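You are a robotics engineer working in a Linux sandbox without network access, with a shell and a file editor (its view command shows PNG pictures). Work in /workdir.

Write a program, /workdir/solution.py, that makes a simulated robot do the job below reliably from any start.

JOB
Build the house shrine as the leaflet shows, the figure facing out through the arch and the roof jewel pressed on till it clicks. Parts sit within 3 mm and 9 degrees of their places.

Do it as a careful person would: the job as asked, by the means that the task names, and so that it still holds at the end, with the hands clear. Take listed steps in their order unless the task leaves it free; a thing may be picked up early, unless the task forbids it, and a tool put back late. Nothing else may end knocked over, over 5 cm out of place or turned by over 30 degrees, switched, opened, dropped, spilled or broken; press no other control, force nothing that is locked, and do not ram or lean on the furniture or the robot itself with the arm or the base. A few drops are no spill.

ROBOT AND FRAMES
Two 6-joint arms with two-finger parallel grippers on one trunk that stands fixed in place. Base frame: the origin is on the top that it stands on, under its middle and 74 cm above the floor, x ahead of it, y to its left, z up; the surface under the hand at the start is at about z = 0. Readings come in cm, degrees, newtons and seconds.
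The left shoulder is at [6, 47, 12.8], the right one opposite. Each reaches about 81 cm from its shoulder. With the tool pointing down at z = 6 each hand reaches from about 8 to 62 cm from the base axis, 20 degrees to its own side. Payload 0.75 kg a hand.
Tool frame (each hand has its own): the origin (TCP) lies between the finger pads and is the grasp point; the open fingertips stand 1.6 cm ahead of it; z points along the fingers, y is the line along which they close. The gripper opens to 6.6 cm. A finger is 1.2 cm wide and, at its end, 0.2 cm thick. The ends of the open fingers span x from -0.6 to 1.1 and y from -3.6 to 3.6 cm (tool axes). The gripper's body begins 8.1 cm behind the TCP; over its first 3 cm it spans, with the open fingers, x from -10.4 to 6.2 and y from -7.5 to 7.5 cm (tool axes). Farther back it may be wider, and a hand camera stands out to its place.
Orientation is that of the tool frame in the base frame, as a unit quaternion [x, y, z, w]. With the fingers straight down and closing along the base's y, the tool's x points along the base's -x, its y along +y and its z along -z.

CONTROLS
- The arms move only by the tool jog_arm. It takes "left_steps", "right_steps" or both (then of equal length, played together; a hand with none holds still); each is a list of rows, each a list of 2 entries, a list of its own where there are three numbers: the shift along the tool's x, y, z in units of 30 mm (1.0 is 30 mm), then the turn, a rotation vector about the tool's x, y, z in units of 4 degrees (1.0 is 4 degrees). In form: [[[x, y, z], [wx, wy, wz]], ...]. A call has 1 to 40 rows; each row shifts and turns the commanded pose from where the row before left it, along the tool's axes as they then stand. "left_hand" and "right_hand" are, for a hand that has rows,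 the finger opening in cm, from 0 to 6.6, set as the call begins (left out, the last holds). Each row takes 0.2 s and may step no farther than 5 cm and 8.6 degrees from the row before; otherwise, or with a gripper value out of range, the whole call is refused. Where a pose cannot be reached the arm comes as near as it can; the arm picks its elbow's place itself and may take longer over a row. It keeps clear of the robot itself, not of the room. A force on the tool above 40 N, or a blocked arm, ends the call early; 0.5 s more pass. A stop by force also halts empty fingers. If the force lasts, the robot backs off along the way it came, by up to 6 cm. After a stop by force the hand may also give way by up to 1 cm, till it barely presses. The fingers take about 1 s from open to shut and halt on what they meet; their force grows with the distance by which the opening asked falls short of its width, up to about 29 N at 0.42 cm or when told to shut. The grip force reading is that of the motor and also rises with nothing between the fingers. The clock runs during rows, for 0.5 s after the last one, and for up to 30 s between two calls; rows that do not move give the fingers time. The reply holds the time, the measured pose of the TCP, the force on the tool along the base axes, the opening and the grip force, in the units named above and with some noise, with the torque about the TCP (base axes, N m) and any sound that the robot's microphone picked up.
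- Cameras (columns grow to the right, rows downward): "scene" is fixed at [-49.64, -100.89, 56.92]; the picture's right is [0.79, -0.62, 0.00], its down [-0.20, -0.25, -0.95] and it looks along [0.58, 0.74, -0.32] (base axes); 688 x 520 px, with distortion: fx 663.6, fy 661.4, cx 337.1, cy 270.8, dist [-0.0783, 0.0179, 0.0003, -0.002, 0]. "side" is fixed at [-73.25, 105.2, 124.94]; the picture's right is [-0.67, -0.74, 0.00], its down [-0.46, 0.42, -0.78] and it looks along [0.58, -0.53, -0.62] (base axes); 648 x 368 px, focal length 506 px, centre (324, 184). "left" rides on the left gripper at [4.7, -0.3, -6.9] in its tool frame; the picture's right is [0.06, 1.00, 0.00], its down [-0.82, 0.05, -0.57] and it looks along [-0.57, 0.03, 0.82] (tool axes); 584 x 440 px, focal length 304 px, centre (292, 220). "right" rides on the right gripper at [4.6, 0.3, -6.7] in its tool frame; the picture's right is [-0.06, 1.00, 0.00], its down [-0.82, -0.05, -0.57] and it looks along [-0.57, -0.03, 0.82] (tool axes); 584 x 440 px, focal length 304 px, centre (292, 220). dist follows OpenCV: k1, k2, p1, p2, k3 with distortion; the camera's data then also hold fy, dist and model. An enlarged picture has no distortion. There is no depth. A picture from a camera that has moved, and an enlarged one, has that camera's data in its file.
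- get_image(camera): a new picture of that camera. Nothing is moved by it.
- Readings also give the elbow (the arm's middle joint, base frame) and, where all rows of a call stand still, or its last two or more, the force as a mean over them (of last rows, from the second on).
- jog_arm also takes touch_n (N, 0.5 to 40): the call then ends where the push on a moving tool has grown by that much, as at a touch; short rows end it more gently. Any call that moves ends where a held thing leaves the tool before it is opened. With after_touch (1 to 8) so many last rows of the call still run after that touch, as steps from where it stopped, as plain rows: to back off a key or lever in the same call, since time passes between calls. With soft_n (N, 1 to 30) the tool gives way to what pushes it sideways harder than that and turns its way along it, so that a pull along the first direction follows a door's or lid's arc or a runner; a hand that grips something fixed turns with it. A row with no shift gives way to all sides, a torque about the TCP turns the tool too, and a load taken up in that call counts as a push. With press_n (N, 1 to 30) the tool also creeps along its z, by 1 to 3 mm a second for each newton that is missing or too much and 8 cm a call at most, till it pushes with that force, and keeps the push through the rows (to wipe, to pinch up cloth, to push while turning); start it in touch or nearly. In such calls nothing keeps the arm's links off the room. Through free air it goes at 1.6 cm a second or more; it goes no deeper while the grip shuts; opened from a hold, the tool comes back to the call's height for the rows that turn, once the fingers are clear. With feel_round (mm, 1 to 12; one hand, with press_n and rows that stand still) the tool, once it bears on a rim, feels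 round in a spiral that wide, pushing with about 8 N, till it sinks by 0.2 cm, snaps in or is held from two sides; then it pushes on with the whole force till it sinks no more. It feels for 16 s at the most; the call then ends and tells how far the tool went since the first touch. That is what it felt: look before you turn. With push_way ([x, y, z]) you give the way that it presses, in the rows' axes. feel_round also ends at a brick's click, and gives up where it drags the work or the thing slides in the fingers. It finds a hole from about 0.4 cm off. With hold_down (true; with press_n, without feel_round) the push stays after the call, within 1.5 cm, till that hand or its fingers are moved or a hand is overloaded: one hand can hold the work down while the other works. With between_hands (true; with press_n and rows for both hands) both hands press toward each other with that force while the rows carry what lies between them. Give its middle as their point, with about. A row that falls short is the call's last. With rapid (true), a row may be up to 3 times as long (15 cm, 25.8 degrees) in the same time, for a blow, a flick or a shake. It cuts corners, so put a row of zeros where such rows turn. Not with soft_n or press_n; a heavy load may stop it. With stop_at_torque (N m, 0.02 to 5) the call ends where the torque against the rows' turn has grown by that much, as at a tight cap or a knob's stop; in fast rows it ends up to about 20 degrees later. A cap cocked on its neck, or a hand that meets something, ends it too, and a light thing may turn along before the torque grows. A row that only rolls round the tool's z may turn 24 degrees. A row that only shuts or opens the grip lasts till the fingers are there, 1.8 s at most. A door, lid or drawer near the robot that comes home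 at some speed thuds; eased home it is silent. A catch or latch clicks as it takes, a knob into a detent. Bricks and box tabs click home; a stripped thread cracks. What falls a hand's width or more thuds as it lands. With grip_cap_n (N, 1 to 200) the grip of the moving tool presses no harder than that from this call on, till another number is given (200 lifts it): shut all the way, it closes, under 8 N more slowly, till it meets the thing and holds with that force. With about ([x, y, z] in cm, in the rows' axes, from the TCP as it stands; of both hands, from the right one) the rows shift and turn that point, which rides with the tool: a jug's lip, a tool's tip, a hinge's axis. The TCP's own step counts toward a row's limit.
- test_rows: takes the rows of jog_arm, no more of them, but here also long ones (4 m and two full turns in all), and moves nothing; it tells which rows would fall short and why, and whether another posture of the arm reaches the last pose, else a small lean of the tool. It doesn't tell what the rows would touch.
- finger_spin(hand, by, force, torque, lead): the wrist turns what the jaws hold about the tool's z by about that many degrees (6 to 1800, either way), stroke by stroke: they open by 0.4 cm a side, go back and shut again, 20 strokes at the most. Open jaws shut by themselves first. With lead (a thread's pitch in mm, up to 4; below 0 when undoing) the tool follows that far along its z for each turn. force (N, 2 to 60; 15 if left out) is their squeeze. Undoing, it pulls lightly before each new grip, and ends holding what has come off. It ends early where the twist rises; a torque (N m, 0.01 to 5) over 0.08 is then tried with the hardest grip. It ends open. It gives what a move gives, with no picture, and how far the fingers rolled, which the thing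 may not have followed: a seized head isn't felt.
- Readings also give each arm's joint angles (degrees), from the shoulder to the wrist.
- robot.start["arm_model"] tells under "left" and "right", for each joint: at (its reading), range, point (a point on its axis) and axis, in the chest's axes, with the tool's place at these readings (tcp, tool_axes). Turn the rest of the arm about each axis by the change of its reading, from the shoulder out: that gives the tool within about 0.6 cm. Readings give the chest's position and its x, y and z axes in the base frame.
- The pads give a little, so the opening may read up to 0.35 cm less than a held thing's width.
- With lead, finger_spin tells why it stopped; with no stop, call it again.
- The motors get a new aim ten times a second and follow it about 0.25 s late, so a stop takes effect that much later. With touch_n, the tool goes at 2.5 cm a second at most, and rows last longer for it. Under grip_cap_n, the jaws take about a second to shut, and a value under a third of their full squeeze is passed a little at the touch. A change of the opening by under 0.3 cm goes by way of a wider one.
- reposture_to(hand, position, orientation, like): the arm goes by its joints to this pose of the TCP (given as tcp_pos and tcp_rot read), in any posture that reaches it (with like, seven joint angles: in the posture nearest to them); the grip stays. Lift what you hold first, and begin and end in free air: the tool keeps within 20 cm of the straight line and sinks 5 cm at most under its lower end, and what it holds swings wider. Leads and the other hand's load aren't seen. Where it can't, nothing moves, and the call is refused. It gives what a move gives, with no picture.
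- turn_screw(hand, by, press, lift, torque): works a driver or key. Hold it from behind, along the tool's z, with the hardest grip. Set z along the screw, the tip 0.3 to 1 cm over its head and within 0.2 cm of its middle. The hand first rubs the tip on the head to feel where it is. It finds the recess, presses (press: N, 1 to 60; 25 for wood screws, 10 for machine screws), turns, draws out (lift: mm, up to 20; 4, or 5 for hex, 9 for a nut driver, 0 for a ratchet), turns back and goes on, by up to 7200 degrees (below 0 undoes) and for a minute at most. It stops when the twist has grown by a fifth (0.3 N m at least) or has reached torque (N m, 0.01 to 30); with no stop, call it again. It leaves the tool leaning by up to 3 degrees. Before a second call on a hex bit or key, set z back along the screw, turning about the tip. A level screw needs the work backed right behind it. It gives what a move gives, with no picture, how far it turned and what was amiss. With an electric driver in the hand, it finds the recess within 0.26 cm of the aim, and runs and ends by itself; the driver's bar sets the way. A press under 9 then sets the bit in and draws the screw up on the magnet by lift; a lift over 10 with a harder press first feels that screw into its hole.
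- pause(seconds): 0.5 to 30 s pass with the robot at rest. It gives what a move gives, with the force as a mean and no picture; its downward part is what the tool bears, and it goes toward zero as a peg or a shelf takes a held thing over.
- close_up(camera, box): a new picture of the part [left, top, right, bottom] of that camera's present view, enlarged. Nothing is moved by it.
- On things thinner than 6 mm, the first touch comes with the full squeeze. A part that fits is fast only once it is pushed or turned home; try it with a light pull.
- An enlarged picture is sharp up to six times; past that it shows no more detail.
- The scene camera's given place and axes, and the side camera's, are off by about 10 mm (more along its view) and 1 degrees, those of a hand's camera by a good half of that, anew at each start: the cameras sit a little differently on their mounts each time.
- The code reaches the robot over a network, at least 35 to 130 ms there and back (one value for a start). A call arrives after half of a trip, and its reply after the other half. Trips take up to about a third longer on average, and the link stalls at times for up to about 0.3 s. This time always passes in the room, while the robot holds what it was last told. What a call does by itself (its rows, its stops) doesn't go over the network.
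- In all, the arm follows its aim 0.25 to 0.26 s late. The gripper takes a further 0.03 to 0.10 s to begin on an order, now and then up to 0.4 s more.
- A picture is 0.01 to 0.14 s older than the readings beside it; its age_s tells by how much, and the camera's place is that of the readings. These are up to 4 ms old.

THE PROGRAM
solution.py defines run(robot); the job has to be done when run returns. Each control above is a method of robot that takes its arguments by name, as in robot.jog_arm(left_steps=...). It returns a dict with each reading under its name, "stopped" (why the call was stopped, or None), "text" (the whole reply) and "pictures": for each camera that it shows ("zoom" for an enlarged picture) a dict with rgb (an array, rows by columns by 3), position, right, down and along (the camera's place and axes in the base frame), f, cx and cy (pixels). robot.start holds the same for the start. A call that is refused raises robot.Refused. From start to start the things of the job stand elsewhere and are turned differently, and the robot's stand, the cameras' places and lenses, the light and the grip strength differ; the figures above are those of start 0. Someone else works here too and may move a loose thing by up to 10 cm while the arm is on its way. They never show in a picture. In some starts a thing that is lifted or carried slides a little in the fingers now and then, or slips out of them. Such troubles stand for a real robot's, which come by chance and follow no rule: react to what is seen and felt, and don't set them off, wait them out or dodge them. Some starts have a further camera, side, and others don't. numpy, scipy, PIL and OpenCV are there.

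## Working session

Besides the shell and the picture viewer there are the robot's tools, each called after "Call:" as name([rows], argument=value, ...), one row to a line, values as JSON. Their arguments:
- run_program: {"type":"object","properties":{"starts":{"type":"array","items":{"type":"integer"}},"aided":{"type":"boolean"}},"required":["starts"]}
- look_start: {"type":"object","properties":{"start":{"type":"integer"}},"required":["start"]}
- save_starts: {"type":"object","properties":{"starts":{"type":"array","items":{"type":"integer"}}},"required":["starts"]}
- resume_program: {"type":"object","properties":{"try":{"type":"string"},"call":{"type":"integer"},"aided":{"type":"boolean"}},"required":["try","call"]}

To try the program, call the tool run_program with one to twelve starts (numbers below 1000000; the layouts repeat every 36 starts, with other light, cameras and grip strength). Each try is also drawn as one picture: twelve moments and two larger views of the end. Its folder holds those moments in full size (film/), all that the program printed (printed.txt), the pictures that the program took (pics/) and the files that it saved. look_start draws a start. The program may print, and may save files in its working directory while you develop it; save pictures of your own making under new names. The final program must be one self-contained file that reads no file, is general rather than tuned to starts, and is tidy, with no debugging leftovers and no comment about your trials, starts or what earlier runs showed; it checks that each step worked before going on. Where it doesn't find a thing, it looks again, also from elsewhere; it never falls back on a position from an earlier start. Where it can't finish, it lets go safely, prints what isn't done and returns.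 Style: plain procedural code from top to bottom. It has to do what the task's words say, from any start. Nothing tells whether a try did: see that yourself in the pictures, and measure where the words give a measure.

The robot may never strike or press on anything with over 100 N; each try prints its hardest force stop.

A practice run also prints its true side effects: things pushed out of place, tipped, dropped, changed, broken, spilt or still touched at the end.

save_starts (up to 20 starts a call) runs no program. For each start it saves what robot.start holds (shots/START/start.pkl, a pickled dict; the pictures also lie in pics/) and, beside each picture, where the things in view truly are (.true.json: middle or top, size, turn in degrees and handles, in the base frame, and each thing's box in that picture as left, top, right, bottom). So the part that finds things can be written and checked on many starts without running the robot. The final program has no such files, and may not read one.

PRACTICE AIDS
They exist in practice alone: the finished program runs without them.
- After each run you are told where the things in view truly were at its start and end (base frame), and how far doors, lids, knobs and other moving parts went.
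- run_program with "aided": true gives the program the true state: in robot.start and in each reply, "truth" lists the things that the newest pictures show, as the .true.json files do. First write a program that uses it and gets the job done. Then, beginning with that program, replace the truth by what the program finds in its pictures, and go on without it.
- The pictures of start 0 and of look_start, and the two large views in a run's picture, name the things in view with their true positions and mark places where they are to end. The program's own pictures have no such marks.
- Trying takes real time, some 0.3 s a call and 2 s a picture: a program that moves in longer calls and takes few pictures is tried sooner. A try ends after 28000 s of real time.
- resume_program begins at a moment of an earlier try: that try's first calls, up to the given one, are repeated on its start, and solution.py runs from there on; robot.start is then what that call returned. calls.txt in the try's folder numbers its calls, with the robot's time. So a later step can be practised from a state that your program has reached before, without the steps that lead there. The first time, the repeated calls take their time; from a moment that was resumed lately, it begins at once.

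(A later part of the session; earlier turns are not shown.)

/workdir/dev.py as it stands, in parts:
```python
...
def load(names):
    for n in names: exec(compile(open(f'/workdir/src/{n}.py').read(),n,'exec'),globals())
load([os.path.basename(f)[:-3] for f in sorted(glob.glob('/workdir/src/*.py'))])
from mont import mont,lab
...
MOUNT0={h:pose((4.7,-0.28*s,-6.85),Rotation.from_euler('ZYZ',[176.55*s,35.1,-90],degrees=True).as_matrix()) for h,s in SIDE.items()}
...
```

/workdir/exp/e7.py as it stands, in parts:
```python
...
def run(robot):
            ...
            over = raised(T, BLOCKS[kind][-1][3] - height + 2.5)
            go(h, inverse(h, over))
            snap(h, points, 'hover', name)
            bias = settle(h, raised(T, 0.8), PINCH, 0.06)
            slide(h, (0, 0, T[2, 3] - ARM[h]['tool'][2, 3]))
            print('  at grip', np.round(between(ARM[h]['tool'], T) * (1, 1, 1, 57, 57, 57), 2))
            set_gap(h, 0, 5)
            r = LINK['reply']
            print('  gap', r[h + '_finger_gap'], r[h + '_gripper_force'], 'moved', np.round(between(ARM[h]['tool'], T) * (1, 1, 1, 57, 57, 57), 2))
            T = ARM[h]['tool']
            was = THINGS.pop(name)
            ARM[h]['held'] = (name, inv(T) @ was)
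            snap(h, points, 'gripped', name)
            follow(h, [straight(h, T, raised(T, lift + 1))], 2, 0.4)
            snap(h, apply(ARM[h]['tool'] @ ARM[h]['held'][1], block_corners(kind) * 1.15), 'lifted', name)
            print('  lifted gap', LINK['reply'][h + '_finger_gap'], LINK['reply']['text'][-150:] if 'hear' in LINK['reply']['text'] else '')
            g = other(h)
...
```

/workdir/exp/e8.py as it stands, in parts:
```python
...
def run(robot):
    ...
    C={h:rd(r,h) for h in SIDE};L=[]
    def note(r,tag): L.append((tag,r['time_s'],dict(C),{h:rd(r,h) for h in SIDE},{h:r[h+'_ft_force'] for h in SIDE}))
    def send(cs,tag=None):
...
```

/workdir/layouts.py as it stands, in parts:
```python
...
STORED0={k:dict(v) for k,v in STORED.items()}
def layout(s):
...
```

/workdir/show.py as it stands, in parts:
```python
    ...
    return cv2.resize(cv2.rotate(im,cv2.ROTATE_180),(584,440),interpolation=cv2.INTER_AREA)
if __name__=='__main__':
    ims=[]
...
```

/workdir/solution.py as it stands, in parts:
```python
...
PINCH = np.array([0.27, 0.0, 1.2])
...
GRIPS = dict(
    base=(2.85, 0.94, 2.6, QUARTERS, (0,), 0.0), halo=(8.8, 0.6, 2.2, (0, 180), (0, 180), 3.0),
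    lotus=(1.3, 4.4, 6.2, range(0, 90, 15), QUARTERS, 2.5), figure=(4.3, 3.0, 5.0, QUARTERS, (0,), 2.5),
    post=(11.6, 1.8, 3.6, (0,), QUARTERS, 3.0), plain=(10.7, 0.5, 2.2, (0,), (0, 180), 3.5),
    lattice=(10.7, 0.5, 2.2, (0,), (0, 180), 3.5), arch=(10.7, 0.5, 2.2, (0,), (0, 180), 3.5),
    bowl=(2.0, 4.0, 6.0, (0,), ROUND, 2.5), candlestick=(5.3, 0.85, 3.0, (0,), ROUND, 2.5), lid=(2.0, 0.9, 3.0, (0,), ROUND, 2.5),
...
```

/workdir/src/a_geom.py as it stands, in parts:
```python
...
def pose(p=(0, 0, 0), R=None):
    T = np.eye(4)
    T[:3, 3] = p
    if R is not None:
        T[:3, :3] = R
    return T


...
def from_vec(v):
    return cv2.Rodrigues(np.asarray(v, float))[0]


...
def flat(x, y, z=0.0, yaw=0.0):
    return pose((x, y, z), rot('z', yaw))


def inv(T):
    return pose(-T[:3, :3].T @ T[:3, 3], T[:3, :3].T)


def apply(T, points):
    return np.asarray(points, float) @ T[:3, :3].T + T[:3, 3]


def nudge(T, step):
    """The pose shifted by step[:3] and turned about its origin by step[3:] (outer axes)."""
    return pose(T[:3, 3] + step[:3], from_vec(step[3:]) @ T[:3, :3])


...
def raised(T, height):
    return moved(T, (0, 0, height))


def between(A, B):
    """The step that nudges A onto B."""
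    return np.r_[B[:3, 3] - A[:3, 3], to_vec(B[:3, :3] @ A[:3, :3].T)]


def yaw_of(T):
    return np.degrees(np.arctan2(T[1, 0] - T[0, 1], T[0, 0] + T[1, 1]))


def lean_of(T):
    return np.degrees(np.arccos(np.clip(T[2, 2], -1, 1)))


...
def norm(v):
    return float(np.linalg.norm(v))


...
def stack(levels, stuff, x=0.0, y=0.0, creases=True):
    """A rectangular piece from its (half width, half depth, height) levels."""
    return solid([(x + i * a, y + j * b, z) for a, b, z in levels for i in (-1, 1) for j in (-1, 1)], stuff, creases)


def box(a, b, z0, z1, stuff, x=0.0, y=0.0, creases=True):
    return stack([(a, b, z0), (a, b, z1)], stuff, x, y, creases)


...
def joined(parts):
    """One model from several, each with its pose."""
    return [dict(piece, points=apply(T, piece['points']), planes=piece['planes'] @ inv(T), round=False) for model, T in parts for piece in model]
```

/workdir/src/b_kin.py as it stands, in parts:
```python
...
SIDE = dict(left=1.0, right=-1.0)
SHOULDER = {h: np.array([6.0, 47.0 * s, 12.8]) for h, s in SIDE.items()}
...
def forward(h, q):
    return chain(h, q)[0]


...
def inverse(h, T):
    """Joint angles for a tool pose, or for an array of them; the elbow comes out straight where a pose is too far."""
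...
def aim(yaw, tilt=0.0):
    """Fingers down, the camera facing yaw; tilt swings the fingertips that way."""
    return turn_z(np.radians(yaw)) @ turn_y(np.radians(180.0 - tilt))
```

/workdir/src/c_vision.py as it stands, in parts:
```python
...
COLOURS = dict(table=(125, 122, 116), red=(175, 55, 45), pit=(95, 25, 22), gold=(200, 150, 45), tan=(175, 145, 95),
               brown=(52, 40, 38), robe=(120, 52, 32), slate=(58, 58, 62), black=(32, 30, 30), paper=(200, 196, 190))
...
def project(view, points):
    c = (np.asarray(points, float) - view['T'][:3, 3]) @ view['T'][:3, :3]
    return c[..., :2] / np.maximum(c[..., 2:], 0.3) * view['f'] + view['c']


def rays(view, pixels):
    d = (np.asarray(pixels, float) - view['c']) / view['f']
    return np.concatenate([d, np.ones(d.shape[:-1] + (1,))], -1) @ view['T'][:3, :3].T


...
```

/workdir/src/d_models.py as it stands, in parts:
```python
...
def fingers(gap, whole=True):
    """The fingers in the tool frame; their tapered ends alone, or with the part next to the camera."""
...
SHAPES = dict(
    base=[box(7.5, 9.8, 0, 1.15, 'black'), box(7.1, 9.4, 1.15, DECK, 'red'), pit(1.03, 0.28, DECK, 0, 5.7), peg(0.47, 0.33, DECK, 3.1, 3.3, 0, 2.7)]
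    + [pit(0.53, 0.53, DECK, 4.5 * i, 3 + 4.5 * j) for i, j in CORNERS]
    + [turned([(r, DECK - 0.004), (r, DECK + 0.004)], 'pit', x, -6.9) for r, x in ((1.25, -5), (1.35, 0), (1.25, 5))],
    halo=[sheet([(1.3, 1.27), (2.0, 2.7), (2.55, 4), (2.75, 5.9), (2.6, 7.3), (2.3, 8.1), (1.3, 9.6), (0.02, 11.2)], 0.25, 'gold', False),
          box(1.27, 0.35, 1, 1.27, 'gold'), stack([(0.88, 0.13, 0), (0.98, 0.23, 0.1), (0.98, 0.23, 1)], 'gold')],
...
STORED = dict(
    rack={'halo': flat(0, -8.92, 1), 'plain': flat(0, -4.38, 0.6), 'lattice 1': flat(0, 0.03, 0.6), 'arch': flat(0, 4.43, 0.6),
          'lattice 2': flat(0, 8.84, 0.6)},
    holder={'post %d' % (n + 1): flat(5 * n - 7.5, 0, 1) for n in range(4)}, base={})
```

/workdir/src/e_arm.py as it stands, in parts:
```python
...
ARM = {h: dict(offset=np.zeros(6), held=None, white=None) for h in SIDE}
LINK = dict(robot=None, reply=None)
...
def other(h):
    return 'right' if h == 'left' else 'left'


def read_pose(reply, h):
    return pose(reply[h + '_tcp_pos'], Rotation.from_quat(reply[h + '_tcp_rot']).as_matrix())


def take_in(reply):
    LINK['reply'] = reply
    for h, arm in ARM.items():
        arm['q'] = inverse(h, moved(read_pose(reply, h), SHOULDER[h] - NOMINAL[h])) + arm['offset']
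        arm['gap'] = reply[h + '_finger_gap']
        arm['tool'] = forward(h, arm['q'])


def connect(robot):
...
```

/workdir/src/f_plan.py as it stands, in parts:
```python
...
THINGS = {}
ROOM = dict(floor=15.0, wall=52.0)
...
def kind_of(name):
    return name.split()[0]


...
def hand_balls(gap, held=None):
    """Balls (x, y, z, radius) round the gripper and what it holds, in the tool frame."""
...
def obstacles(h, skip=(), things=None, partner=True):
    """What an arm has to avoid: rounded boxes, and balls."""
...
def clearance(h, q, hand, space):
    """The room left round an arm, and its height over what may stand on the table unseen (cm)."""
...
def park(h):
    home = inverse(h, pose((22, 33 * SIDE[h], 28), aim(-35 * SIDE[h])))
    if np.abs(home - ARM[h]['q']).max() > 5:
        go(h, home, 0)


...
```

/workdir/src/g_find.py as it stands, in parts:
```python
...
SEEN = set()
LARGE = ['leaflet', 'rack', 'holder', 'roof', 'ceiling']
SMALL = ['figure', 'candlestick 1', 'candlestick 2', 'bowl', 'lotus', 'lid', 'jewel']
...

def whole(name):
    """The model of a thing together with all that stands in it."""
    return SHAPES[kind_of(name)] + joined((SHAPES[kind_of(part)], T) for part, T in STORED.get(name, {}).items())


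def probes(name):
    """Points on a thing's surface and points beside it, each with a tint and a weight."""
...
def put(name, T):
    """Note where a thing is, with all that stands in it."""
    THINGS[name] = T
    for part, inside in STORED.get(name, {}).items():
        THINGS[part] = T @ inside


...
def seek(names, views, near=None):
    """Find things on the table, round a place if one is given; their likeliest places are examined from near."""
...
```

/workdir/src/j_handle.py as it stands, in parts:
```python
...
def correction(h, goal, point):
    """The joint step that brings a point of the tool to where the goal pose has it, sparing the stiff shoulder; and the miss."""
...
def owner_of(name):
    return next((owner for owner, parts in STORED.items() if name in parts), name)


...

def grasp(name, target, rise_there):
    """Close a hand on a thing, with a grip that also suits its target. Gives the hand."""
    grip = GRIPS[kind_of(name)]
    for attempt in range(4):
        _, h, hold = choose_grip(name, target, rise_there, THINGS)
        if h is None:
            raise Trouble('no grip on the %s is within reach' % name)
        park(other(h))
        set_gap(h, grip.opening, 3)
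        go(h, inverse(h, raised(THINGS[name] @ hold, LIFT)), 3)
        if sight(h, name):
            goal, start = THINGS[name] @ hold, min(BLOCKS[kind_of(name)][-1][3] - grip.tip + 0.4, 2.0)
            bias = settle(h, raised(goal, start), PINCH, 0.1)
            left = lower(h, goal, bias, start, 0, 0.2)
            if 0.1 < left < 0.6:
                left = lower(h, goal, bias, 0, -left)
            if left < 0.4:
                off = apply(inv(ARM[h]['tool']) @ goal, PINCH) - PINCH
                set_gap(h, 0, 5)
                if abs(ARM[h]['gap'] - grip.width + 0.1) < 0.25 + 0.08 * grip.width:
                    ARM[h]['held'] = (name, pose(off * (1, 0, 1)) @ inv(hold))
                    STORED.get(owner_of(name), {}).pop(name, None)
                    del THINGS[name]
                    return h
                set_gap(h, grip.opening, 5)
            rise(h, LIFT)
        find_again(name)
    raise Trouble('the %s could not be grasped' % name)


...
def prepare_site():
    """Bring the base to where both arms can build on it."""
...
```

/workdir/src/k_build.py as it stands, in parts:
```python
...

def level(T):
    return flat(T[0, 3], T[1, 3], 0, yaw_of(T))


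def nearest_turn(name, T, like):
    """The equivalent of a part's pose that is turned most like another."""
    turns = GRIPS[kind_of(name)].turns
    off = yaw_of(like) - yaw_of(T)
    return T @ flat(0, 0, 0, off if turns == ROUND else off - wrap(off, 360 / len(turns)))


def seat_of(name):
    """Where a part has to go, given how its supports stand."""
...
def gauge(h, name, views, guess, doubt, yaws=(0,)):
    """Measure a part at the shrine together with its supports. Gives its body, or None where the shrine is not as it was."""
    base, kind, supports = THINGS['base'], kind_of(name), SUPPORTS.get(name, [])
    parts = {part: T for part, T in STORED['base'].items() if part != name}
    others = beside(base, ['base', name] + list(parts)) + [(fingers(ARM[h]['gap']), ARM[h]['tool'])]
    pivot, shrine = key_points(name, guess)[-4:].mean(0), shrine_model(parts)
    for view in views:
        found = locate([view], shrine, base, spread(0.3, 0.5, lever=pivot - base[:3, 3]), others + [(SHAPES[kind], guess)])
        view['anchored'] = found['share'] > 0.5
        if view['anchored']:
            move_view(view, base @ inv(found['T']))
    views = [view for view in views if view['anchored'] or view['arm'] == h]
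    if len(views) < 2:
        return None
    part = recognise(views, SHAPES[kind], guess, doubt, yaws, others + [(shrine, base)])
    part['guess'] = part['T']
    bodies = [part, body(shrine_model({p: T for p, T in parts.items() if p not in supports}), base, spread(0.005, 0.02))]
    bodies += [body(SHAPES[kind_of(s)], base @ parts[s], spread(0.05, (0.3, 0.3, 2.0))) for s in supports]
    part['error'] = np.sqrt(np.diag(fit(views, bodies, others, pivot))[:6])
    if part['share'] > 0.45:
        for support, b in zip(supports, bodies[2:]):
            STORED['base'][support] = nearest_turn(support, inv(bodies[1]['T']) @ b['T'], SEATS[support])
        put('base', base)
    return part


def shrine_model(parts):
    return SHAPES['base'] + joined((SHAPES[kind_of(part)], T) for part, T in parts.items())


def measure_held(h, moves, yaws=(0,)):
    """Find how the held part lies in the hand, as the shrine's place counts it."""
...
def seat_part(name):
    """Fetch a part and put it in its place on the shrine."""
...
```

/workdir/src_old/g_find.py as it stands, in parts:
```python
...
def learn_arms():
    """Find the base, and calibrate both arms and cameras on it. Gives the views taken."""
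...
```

```bash
cd /workdir; python - <<'E'
import re
for f in ('j_handle','k_build'):
    p=f'/workdir/src/{f}.py';s=open(p).read()
    s=re.sub(r'(?<![_\w])rise\(h','lift_hand(h',s).replace('rise_there','rise')
    s=s.replace('''def shrine_model(parts):
    return SHAPES['base'] + joined((SHAPES[kind_of(part)], T) for part, T in parts.items())


''','')
    s=s.replace("shrine_model(parts)","whole('base', [name])").replace("shrine_model({p: T for p, T in parts.items() if p not in supports})","whole('base', [name] + supports)")
    s=s.replace('''def level(T):
    return flat(T[0, 3], T[1, 3], 0, yaw_of(T))


''','')
    s=s.replace("""(0, 0, 12)) < 1.5:""","XX")
    open(p,'w').write(s)
p='/workdir/src/j_handle.py';s=open(p).read()
s+="    put('base', level(THINGS['base']))\n"
open(p,'w').write(s)
p='/workdir/src/a_geom.py';s=open(p).read()
s=s.replace("def lean_of(T):",'''def level(T):
    return flat(T[0, 3], T[1, 3], 0, yaw_of(T))


def lean_of(T):''')
open(p,'w').write(s)
p='/workdir/src/g_find.py';s=open(p).read()
s=s.replace("def whole(name):","def whole(name, but=()):").replace("for part, T in STORED.get(name, {}).items())\n\n\ndef probes","for part, T in STORED.get(name, {}).items() if part not in but)\n\n\ndef probes")
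open(p,'w').write(s)
E
cat > mock.py <<'E'
"""kinematic stand-in for the robot: python mock.py LAYOUT [exp]"""
import sys,time,types,numpy as np,cv2
import layouts as W
from layouts import *
rng=np.random.default_rng(5)
class Mock:
    class Refused(Exception): pass
    def __init__(s,n):
        layout(n);s.T={k:T.copy() for k,T in THINGS.items()};s.t=0;s.calls=0;s.pics=0;s.cpu=0
        for k in s.T:
            if k!='leaflet': s.T[k]=flat(*s.T[k][:2,3],0,yaw_of(s.T[k]))
        for o,parts in STORED0.items():
            for k,P in parts.items(): s.T[k]=s.T[o]@P
        s.a={}
        for h in SIDE:
            T=pose((33,12*SIDE[h],23),aim(0));q=inverse(h,T)
            s.a[h]=dict(q=q,cmd=T,gap=6.6,held=None,off=rng.normal(size=6)*(.4,.5,.5,1.5,2,2),mount=nudge(MOUNT0[h],rng.normal(size=6)*(.2,.2,.4,.005,.005,.005)))
        s.worst={}
        s.start=dict(s.reply(),pictures={h:s.picture(h) for h in SIDE})
    def tool(s,h): return forward(h,s.a[h]['q']+s.a[h]['off'])
    def reply(s,stopped=None,text=''):
        r=dict(stopped=stopped,text=text,time_s=round(s.t,1))
        for h,a in s.a.items():
            T=forward(h,a['q']);r.update({h+'_tcp_pos':np.round(T[:3,3],2).tolist(),h+'_tcp_rot':np.round(Rotation.from_matrix(T[:3,:3]).as_quat(),3).tolist(),h+'_finger_gap':a['gap'],h+'_gripper_force':0,h+'_ft_force':[0,0,0]})
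        return r
    def floor(s,name,P):
        if name=='base': return 0
        L=inv(s.T['base'])@P
        if abs(L[0,3])>7.5 or abs(L[1,3])>9.8: return 0
        S=SEATS[name];d=GRIPS[kind_of(name)].depth
        if norm(L[:2,3]-S[:2,3])>1.5: return 0
        off=(L-S)[:2,3]
        if name in PANELS: off=np.array([max(abs((inv(S)@L@pose((x,0,0)))[1,3]) for x in (-3.8,3.8))*2,(inv(S)@L)[0,3]*.7])
        return S[2,3] if norm(off)<.15 or P[2,3]<S[2,3]+d-.15 else S[2,3]+d
    def jog_arm(s,**k):
        t0=time.process_time();s.calls+=1;text=''
        for h,a in s.a.items():
            rows=k.get(h+'_steps')
            if not rows: continue
            assert len(rows)<=40
            if h+'_hand' in k:
                g=k[h+'_hand'];T=s.tool(h)
                if g==0 and not a['held']:
                    a['gap']=0.
                    for n,P in s.T.items():
                        G=GRIPS.get(kind_of(n))
                        if G:
                            p=apply(inv(P)@T,PINCH)-(0,2.7*(n=='base'),G.tip)
                            if norm(p)<1.0:
                                print('   [mock] grasp',n,np.round(p,2));y=apply(inv(T)@P,(0,2.7*(n=='base'),G.tip))[1]
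                                a['held']=(n,pose((0,-y,0))@inv(T)@P);a['gap']=G.width-.1
                elif g>0:
                    if a['held']:
                        n=a['held'][0];P=s.T[n];a['held']=None;S=s.T['base']@SEATS.get(n,pose((0,0,99)))
                        if norm(P[:3,3]-S[:3,3])<2:
                            print('   [mock] release',n,np.round(between(S,nearest_turn(n,P,S))*DEG,2));s.T[n]=flat(*S[:3,3],yaw_of(P))
                        else: print('   [mock] put down',n,np.round(P[:3,3],2));s.T[n]=level(P)
                    a['gap']=g
            for sh,tu in rows:
                if norm(sh)*3>5 or norm(tu)*4>8.6: raise s.Refused(f'row too long {sh} {tu}')
                a['cmd']=a['cmd']@pose(np.array(sh)*3,from_vec(np.radians(np.array(tu)*4)))
                c=inverse(h,a['cmd'])
                if norm(between(forward(h,c),a['cmd']))>.05: print('   [mock] UNREACHABLE');a['cmd']=forward(h,c)
                band=np.array([.2,.6,.5,.2,.3,.15])*(1+.12*rng.normal(size=6))
                a['q']=c+np.clip(a['q']-c,-band,band);s.t+=.2
                if a['held']:
                    n,I=a['held'];P=s.tool(h)@I;f=s.floor(n,P)
                    if P[2,3]<f: a['q']=inverse(h,raised(s.tool(h),f-P[2,3]))-a['off']
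                    s.T[n]=s.tool(h)@I
                o=other(h);ARM[o].update(q=s.a[o]['q']+s.a[o]['off'],gap=s.a[o]['gap'],held=s.a[o]['held'])
                c=clearance(h,a['q']+a['off'],hand_balls(a['gap']),obstacles(h,[a['held'][0]] if a['held'] else [],s.T))[0]
                if c<-.05 and s.worst.get(s.calls,0)>c: s.worst[s.calls]=c
            if s.calls in s.worst: print('   [mock] COLLISION',h,s.calls,round(s.worst[s.calls],2),np.round(s.tool(h)[:3,3],1))
        s.t+=.6;s.cpu+=time.process_time()-t0
        return s.reply()
    def picture(s,h,box=None):
        t0=time.process_time();s.pics+=1
        f,c=304.,np.array([292.,220.])
        if box is not None:
            k=584/(box[2]-box[0]);f*=k;c=(c-box[:2])*k
        v=dict(T=s.tool(h)@s.a[h]['mount'],f=f,c=c)
        d=rays(v,np.stack(np.meshgrid(np.arange(584)+.5,np.arange(440)+.5),-1)).astype(np.float32)
        depth=np.full((440,584),1e3,np.float32);img=np.zeros((440,584,3),np.float32)+COLOURS['table']
        for model,T in [(SHAPES[kind_of(n)],T) for n,T in s.T.items()]+[(fingers(a['gap']),s.tool(g)) for g,a in s.a.items()]:
            eye=apply(inv(T),v['T'][:3,3])
            for piece in model:
                P=apply(T,piece['points'])
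                if ((P-v['T'][:3,3])@v['T'][:3,2]).max()<.5: continue
                uv=project(v,P);(x0,y0),(x1,y1)=np.clip([uv.min(0),uv.max(0)+1],0,(584,440)).astype(int)
                if x1<=x0 or y1<=y0: continue
                N=piece['planes'][:,:3]@T[:3,:3].T;rate=d[y0:y1,x0:x1]@N.T.astype(np.float32)
                t=np.float32(-(piece['planes'][:,:3]@eye+piece['planes'][:,3]))/np.where(abs(rate)<1e-9,1e-9,rate)
                en=np.where(rate<0,t,-1e9);first=en.max(2)
                hit=(first<np.where(rate>=0,t,1e9).min(2))&(first>0)&(first<depth[y0:y1,x0:x1])
                depth[y0:y1,x0:x1][hit]=first[hit]
                img[y0:y1,x0:x1][hit]=np.outer(.85+.2*N[en.argmax(2)[hit]]@np.array([.5,.3,.8]),COLOURS[piece['stuff']])
        img=np.clip(cv2.GaussianBlur(img,(0,0),.8)+rng.normal(size=img.shape)*2,0,255).astype(np.uint8)
        R=forward(h,s.a[h]['q'])@MOUNT0[h];s.cpu+=time.process_time()-t0
        return dict(rgb=img,position=R[:3,3],right=R[:3,0],down=R[:3,1],along=R[:3,2],f=f,cx=c[0],cy=c[1])
    def get_image(s,camera): s.calls+=1;return dict(s.reply(),pictures={camera:s.picture(camera)})
    def close_up(s,camera,box): s.calls+=1;return dict(s.reply(),pictures={'zoom':s.picture(camera,np.array(box))})
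if __name__=='__main__':
    n=int(sys.argv[1]);M=Mock(n);G={'MOCK':M}
    for f in sorted(glob.glob('/workdir/src/*.py'))+sys.argv[2:]: exec(compile(open(f).read(),f,'exec'),G)
    os.makedirs(f'/tmp/mock_start{n}',exist_ok=True);os.chdir(f'/tmp/mock_start{n}')
    try: G['run'](M)
    finally: print('sim',M.t,'calls',M.calls,'pics',M.pics,'cpu',time.process_time()-M.cpu,'mock cpu',M.cpu)
E
cat > exp/log.py <<'E'


# ---- development logging (not part of the final program)
import os, pickle, time, traceback, zlib
np.set_printoptions(precision=2, suppress=True, linewidth=200)
DEV = dict(calls=0, n=0, out=None)
DEG = np.array([1, 1, 1, 57.296, 57.296, 57.296])
_print = print


def print(*a):
    if DEV['out'] is None:
        DEV['out'] = open('trace.txt', 'a')
    _print('%6.1f #%d' % (LINK['reply']['time_s'], DEV['calls']), *a, file=DEV['out'], flush=True)
    if 'MOCK' in globals():
        _print('%6.1f' % LINK['reply']['time_s'], *a, flush=True)


class Counted:
    def __init__(s, robot):
        s.r, s.start, s.Refused = robot, robot.start, robot.Refused

    def __getattr__(s, k):
        def f(**a):
            r = getattr(s.r, k)(**a)
            DEV['calls'] += 1
            extra = [l for l in r['text'].split('\n') if not l.startswith(('left_', 'right_', 'chest', 'time_s'))]
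            if k == 'jog_arm' and (r['stopped'] or any('sound' in l or 'hear' in l or 'click' in l or 'thud' in l for l in extra)):
                print('   !!', r['stopped'], extra)
            return r
        return f


def slim(v):
    return {k: (cv2.imencode('.jpg', x, [1, 93, cv2.IMWRITE_JPEG_SAMPLING_FACTOR, cv2.IMWRITE_JPEG_SAMPLING_FACTOR_444])[1] if k == 'img' else x)
            for k, x in v.items() if k not in ('layers', 'hand')}


def state():
    return dict(ARM=ARM, SHOULDER=SHOULDER, THINGS=THINGS, STORED=STORED, ROOM=ROOM, SEEN=SEEN, calls=DEV['calls'])


def checkpoint(tag):
    pickle.dump(state(), open('state_%s.pkl' % tag.replace(' ', ''), 'wb'))
    print('CHECKPOINT', tag, 'cpu %.0f' % time.process_time())


def load_state(path):
    S = pickle.load(open(path, 'rb'))
    for h in SIDE:
        ARM[h].update(S['ARM'][h])
        SHOULDER[h][:] = S['SHOULDER'][h]
    for k in ('THINGS', 'STORED', 'ROOM', 'SEEN'):
        globals()[k].clear()
        globals()[k].update(S[k])
    DEV['calls'] = S['calls']


def record(kind, **data):
    DEV['n'] += 1
    os.makedirs('rec', exist_ok=True)
    pickle.dump(dict(data, kind=kind), open('rec/%03d_%s_%s.pkl' % (DEV['n'], kind, data.get('name', '').replace(' ', '')), 'wb'))
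    return DEV['n']


def wrapped(name):
    def put_in(f):
        inner = globals()[name]
        globals()[name] = lambda *a, **k: f(inner, *a, **k)
    return put_in


@wrapped('gauge')
def _(inner, h, name, views, guess, doubt, yaws=(0,)):
    before, vs = pickle.dumps(state()), [slim(v) for v in views]
    part = inner(h, name, views, guess, doubt, yaws)
    n = record('gauge', name=name, h=h, views=vs, guess=guess, doubt=doubt, yaws=yaws, state=before, T=part and part['T'])
    if part:
        seat = seat_of(name)
        off = between(inv(THINGS['base']) @ seat, inv(THINGS['base']) @ nearest_turn(name, part['T'], seat)) * DEG
        print('  gauge', n, name, ''.join('+' if v.get('anchored') else '-' for v in views), 'share %.2f suits %.2f' % (part['share'], part['suits']),
              'moved', between(guess, part['T']) * DEG, 'off', off, 'sd', part['error'][:3] * 10)
    else:
        print('  gauge', n, name, 'FAILED', [v.get('anchored') for v in views])
    return part


@wrapped('sight')
def _(inner, h, name):
    owner = owner_of(name)
    T, before, seen = THINGS[owner], pickle.dumps(state()), {}
    old = globals()['locate']

    def spy(views, *a):
        seen.update(view=slim(views[0]), found=old(views, *a))
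        return seen['found']
    globals()['locate'] = spy
    there = inner(h, name)
    globals()['locate'] = old
    n = record('sight', name=name, h=h, views=[seen['view']], state=before, T=seen['found']['T'])
    print('  sight', n, name, h, there, 'share %.2f suits %.2f' % (seen['found']['share'], seen['found']['suits']), between(T, seen['found']['T']) * DEG)
    return there


@wrapped('settle')
def _(inner, h, goal, point, tolerance, bias=None):
    calls = DEV['calls']
    bias = inner(h, goal, point, tolerance, bias)
    print('  settle', DEV['calls'] - calls, correction(h, goal, point)[1], 'bias', bias, 'q', np.round(ARM[h]['q']))
    return bias


@wrapped('lower')
def _(inner, h, goal, bias, start, end, step=0.1):
    left = inner(h, goal, bias, start, end, step)
    point = ARM[h]['held'][1][:3, 3] if ARM[h]['held'] else PINCH
    print('  lower %.2f -> %.2f: %.2f' % (start, end, left), correction(h, goal, point)[1][[0, 1, 3, 4, 5]], LINK['reply'][h + '_ft_force'])
    return left


@wrapped('grasp')
def _(inner, name, target, rise):
    h = inner(name, target, rise)
    print('  grasped', name, h, 'gap', ARM[h]['gap'], LINK['reply'][h + '_gripper_force'], 'tilt %.0f' % (180 - lean_of(ARM[h]['tool'])))
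    return h


@wrapped('building_site')
def _(inner):
    site, blockers = inner()
    print('site', THINGS['base'][:2, 3], round(yaw_of(THINGS['base'])), '->', site[:2, 3], round(yaw_of(site)), blockers)
    return site, blockers


def whole_job(robot, resume=None, first=None, last=None):
    robot = Counted(robot)
    connect(robot)
    try:
        if resume:
            load_state(resume)
            take_in(robot.start)
        else:
            views = learn_arms()
            seek(LARGE, views)
            seek(SMALL, views)
            del views
            checkpoint('survey')
        if not first:
            prepare_site()
            checkpoint('site')
        for name in list(SEATS)[list(SEATS).index(first) if first else 0:]:
            print('=====', name)
            seat_part(name)
            checkpoint(name)
            if name == last:
                break
        for h in SIDE:
            park(h)
    except Exception:
        print(traceback.format_exc())
        _print(traceback.format_exc()[-300:])
    _print('built', len(STORED['base']), LINK['reply']['time_s'], 'cpu %.0f' % time.process_time())


def run(robot):
    whole_job(robot)
E
(time python mock.py 2 exp/log.py) > /tmp/m2.txt 2>&1 & (time python mock.py 5 exp/log.py) > /tmp/m5.txt 2>&1; wait; cut -c1-220 /tmp/m2.txt | tail -60; tail -20 /tmp/m5.txt | cut -c1-220
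```

```text
   [mock] grasp bowl [-0.   -0.06  0.04]
 220.2   grasped bowl right gap 3.9 0 tilt 0
 227.0   settle 1 [-0.05 -0.06 -0.04 -0.16  0.16 -0.13] bias [-0.18  0.4   0.5   0.2  -0.35 -0.25] q [ 70.  -6. 136.  -0.  50. -50.]
 230.2   lower 0.80 -> -0.25: 0.02 [-0.04 -0.05 -0.18  0.1  -0.04] [0, 0, 0]
   [mock] put down bowl [ 15.06 -22.96   0.  ]
 234.6   sight 2 bowl right True share 1.00 suits 0.90 [ 0.02  0.04  0.02 -0.02  0.02 -0.  ]
 242.8   sight 3 base left True share 0.97 suits 0.90 [ 0.01 -0.02 -0.03  0.    0.   -0.07]
 246.6   settle 2 [0.03 0.01 0.07 0.14 0.02 0.04] bias [-0.19  0.4   0.73  0.1  -0.44 -0.19] q [ 54.  34.  77.   7.  59. -34.]
 248.0   lower 0.35 -> 0.00: -0.01 [ 0.04 -0.02  0.13  0.01 -0.04] [0, 0, 0]
 264.4 base peak 0.70 [35.5  2.5] 264.4 3
 272.8   examined base [35.68  2.56 -0.01] -84.7 2 share 0.89 suits 0.88
 279.8   sight 4 base left True share 0.97 suits 0.91 [-0.02 -0.   -0.02 -0.07  0.03 -0.  ]
 281.6   settle 1 [ 0.01  0.03 -0.15  0.16  0.13  0.17] bias [-0.18  0.4   0.5   0.2  -0.35 -0.25] q [ 54.  34.  76.   7.  60. -34.]
 283.0   lower 0.35 -> 0.00: -0.01 [ 0.03 -0.03 -0.07  0.04  0.17] [0, 0, 0]
   [mock] COLLISION left 141 -0.07 [35.8  2.7  4. ]
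   [mock] COLLISION left 142 -0.07 [35.8  2.7  4. ]
 295.2 base peak 0.72 [35.5  2.5] 295.2 2
 304.4   examined base [35.65  2.56  0.01] -84.7 2 share 0.88 suits 0.88
 315.4   sight 5 base left True share 0.98 suits 0.90 [ 0.02  0.02 -0.03 -0.02 -0.06 -0.  ]
 317.2   settle 1 [-0.03  0.03 -0.08  0.05  0.26  0.16] bias [-0.18  0.4   0.5   0.2  -0.35 -0.25] q [ 54.  34.  76.   7.  60. -34.]
 318.6   lower 0.35 -> 0.00: 0.10 [ 0.02 -0.01  0.06  0.1   0.18] [0, 0, 0]
 329.8 base peak 0.74 [35.5  2.5] 329.8 2
 338.2   examined base [35.65  2.56 -0.01] -84.8 2 share 0.89 suits 0.86
 345.4   sight 6 base left True share 0.98 suits 0.91 [-0.    0.01 -0.02  0.01  0.01  0.08]
 347.2   settle 1 [-0.02  0.01 -0.09  0.21  0.19  0.12] bias [-0.18  0.4   0.5   0.2  -0.35 -0.25] q [ 54.  34.  77.   7.  59. -34.]
 348.6   lower 0.35 -> 0.00: 0.09 [-0.04 -0.    0.12  0.27  0.19] [0, 0, 0]
 364.2 base peak 0.73 [35.5  2.5] 364.2 3
 376.6   examined base [35.66  2.54 -0.01] -84.8 2 share 0.83 suits 0.87
 376.6 Traceback (most recent call last):
  File "exp/log.py", line 149, in whole_job
    prepare_site()
    ~~~~~~~~~~~~^^
  File "/workdir/src/j_handle.py", line 184, in prepare_site
    slide_base(site)
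    ~~~~~~~~~~^^^^^^
  File "/workdir/src/j_handle.py", line 164, in slide_base
    h = grasp('base', site, LIFT)
  File "exp/log.py", line 69, in <lambda>
    globals()[name] = lambda *a, **k: f(inner, *a, **k)
                                      ~^^^^^^^^^^^^^^^^
  File "exp/log.py", line 123, in _
    h = inner(name, target, rise)
  File "/workdir/src/j_handle.py", line 111, in grasp
    raise Trouble('the %s could not be grasped' % name)
Trouble: the base could not be grasped

, **k: f(inner, *a, **k)
                                      ~^^^^^^^^^^^^^^^^
  File "exp/log.py", line 123, in _
    h = inner(name, target, rise)
  File "/workdir/src/j_handle.py", line 111, in grasp
    raise Trouble('the %s could not be grasped' % name)
Trouble: the base could not be grasped

built 0 376.6 cpu 167
sim 376.5999999999903 calls 188 pics 74 cpu 147.6829809450002 mock cpu 19.587754828999813

real	2m50.324s
user	2m44.197s
sys	0m3.172s
  File "exp/log.py", line 123, in _
    h = inner(name, target, rise)
  File "/workdir/src/j_handle.py", line 111, in grasp
    raise Trouble('the %s could not be grasped' % name)
Trouble: the base could not be grasped

, **k: f(inner, *a, **k)
                                      ~^^^^^^^^^^^^^^^^
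  File "exp/log.py", line 123, in _
    h = inner(name, target, rise)
  File "/workdir/src/j_handle.py", line 111, in grasp
    raise Trouble('the %s could not be grasped' % name)
Trouble: the base could not be grasped

built 0 313.4 cpu 163
sim 313.39999999999316 calls 171 pics 71 cpu 145.18111380500005 mock cpu 18.235859025999954

real	2m46.206s
user	2m40.322s
sys	0m3.185s
```

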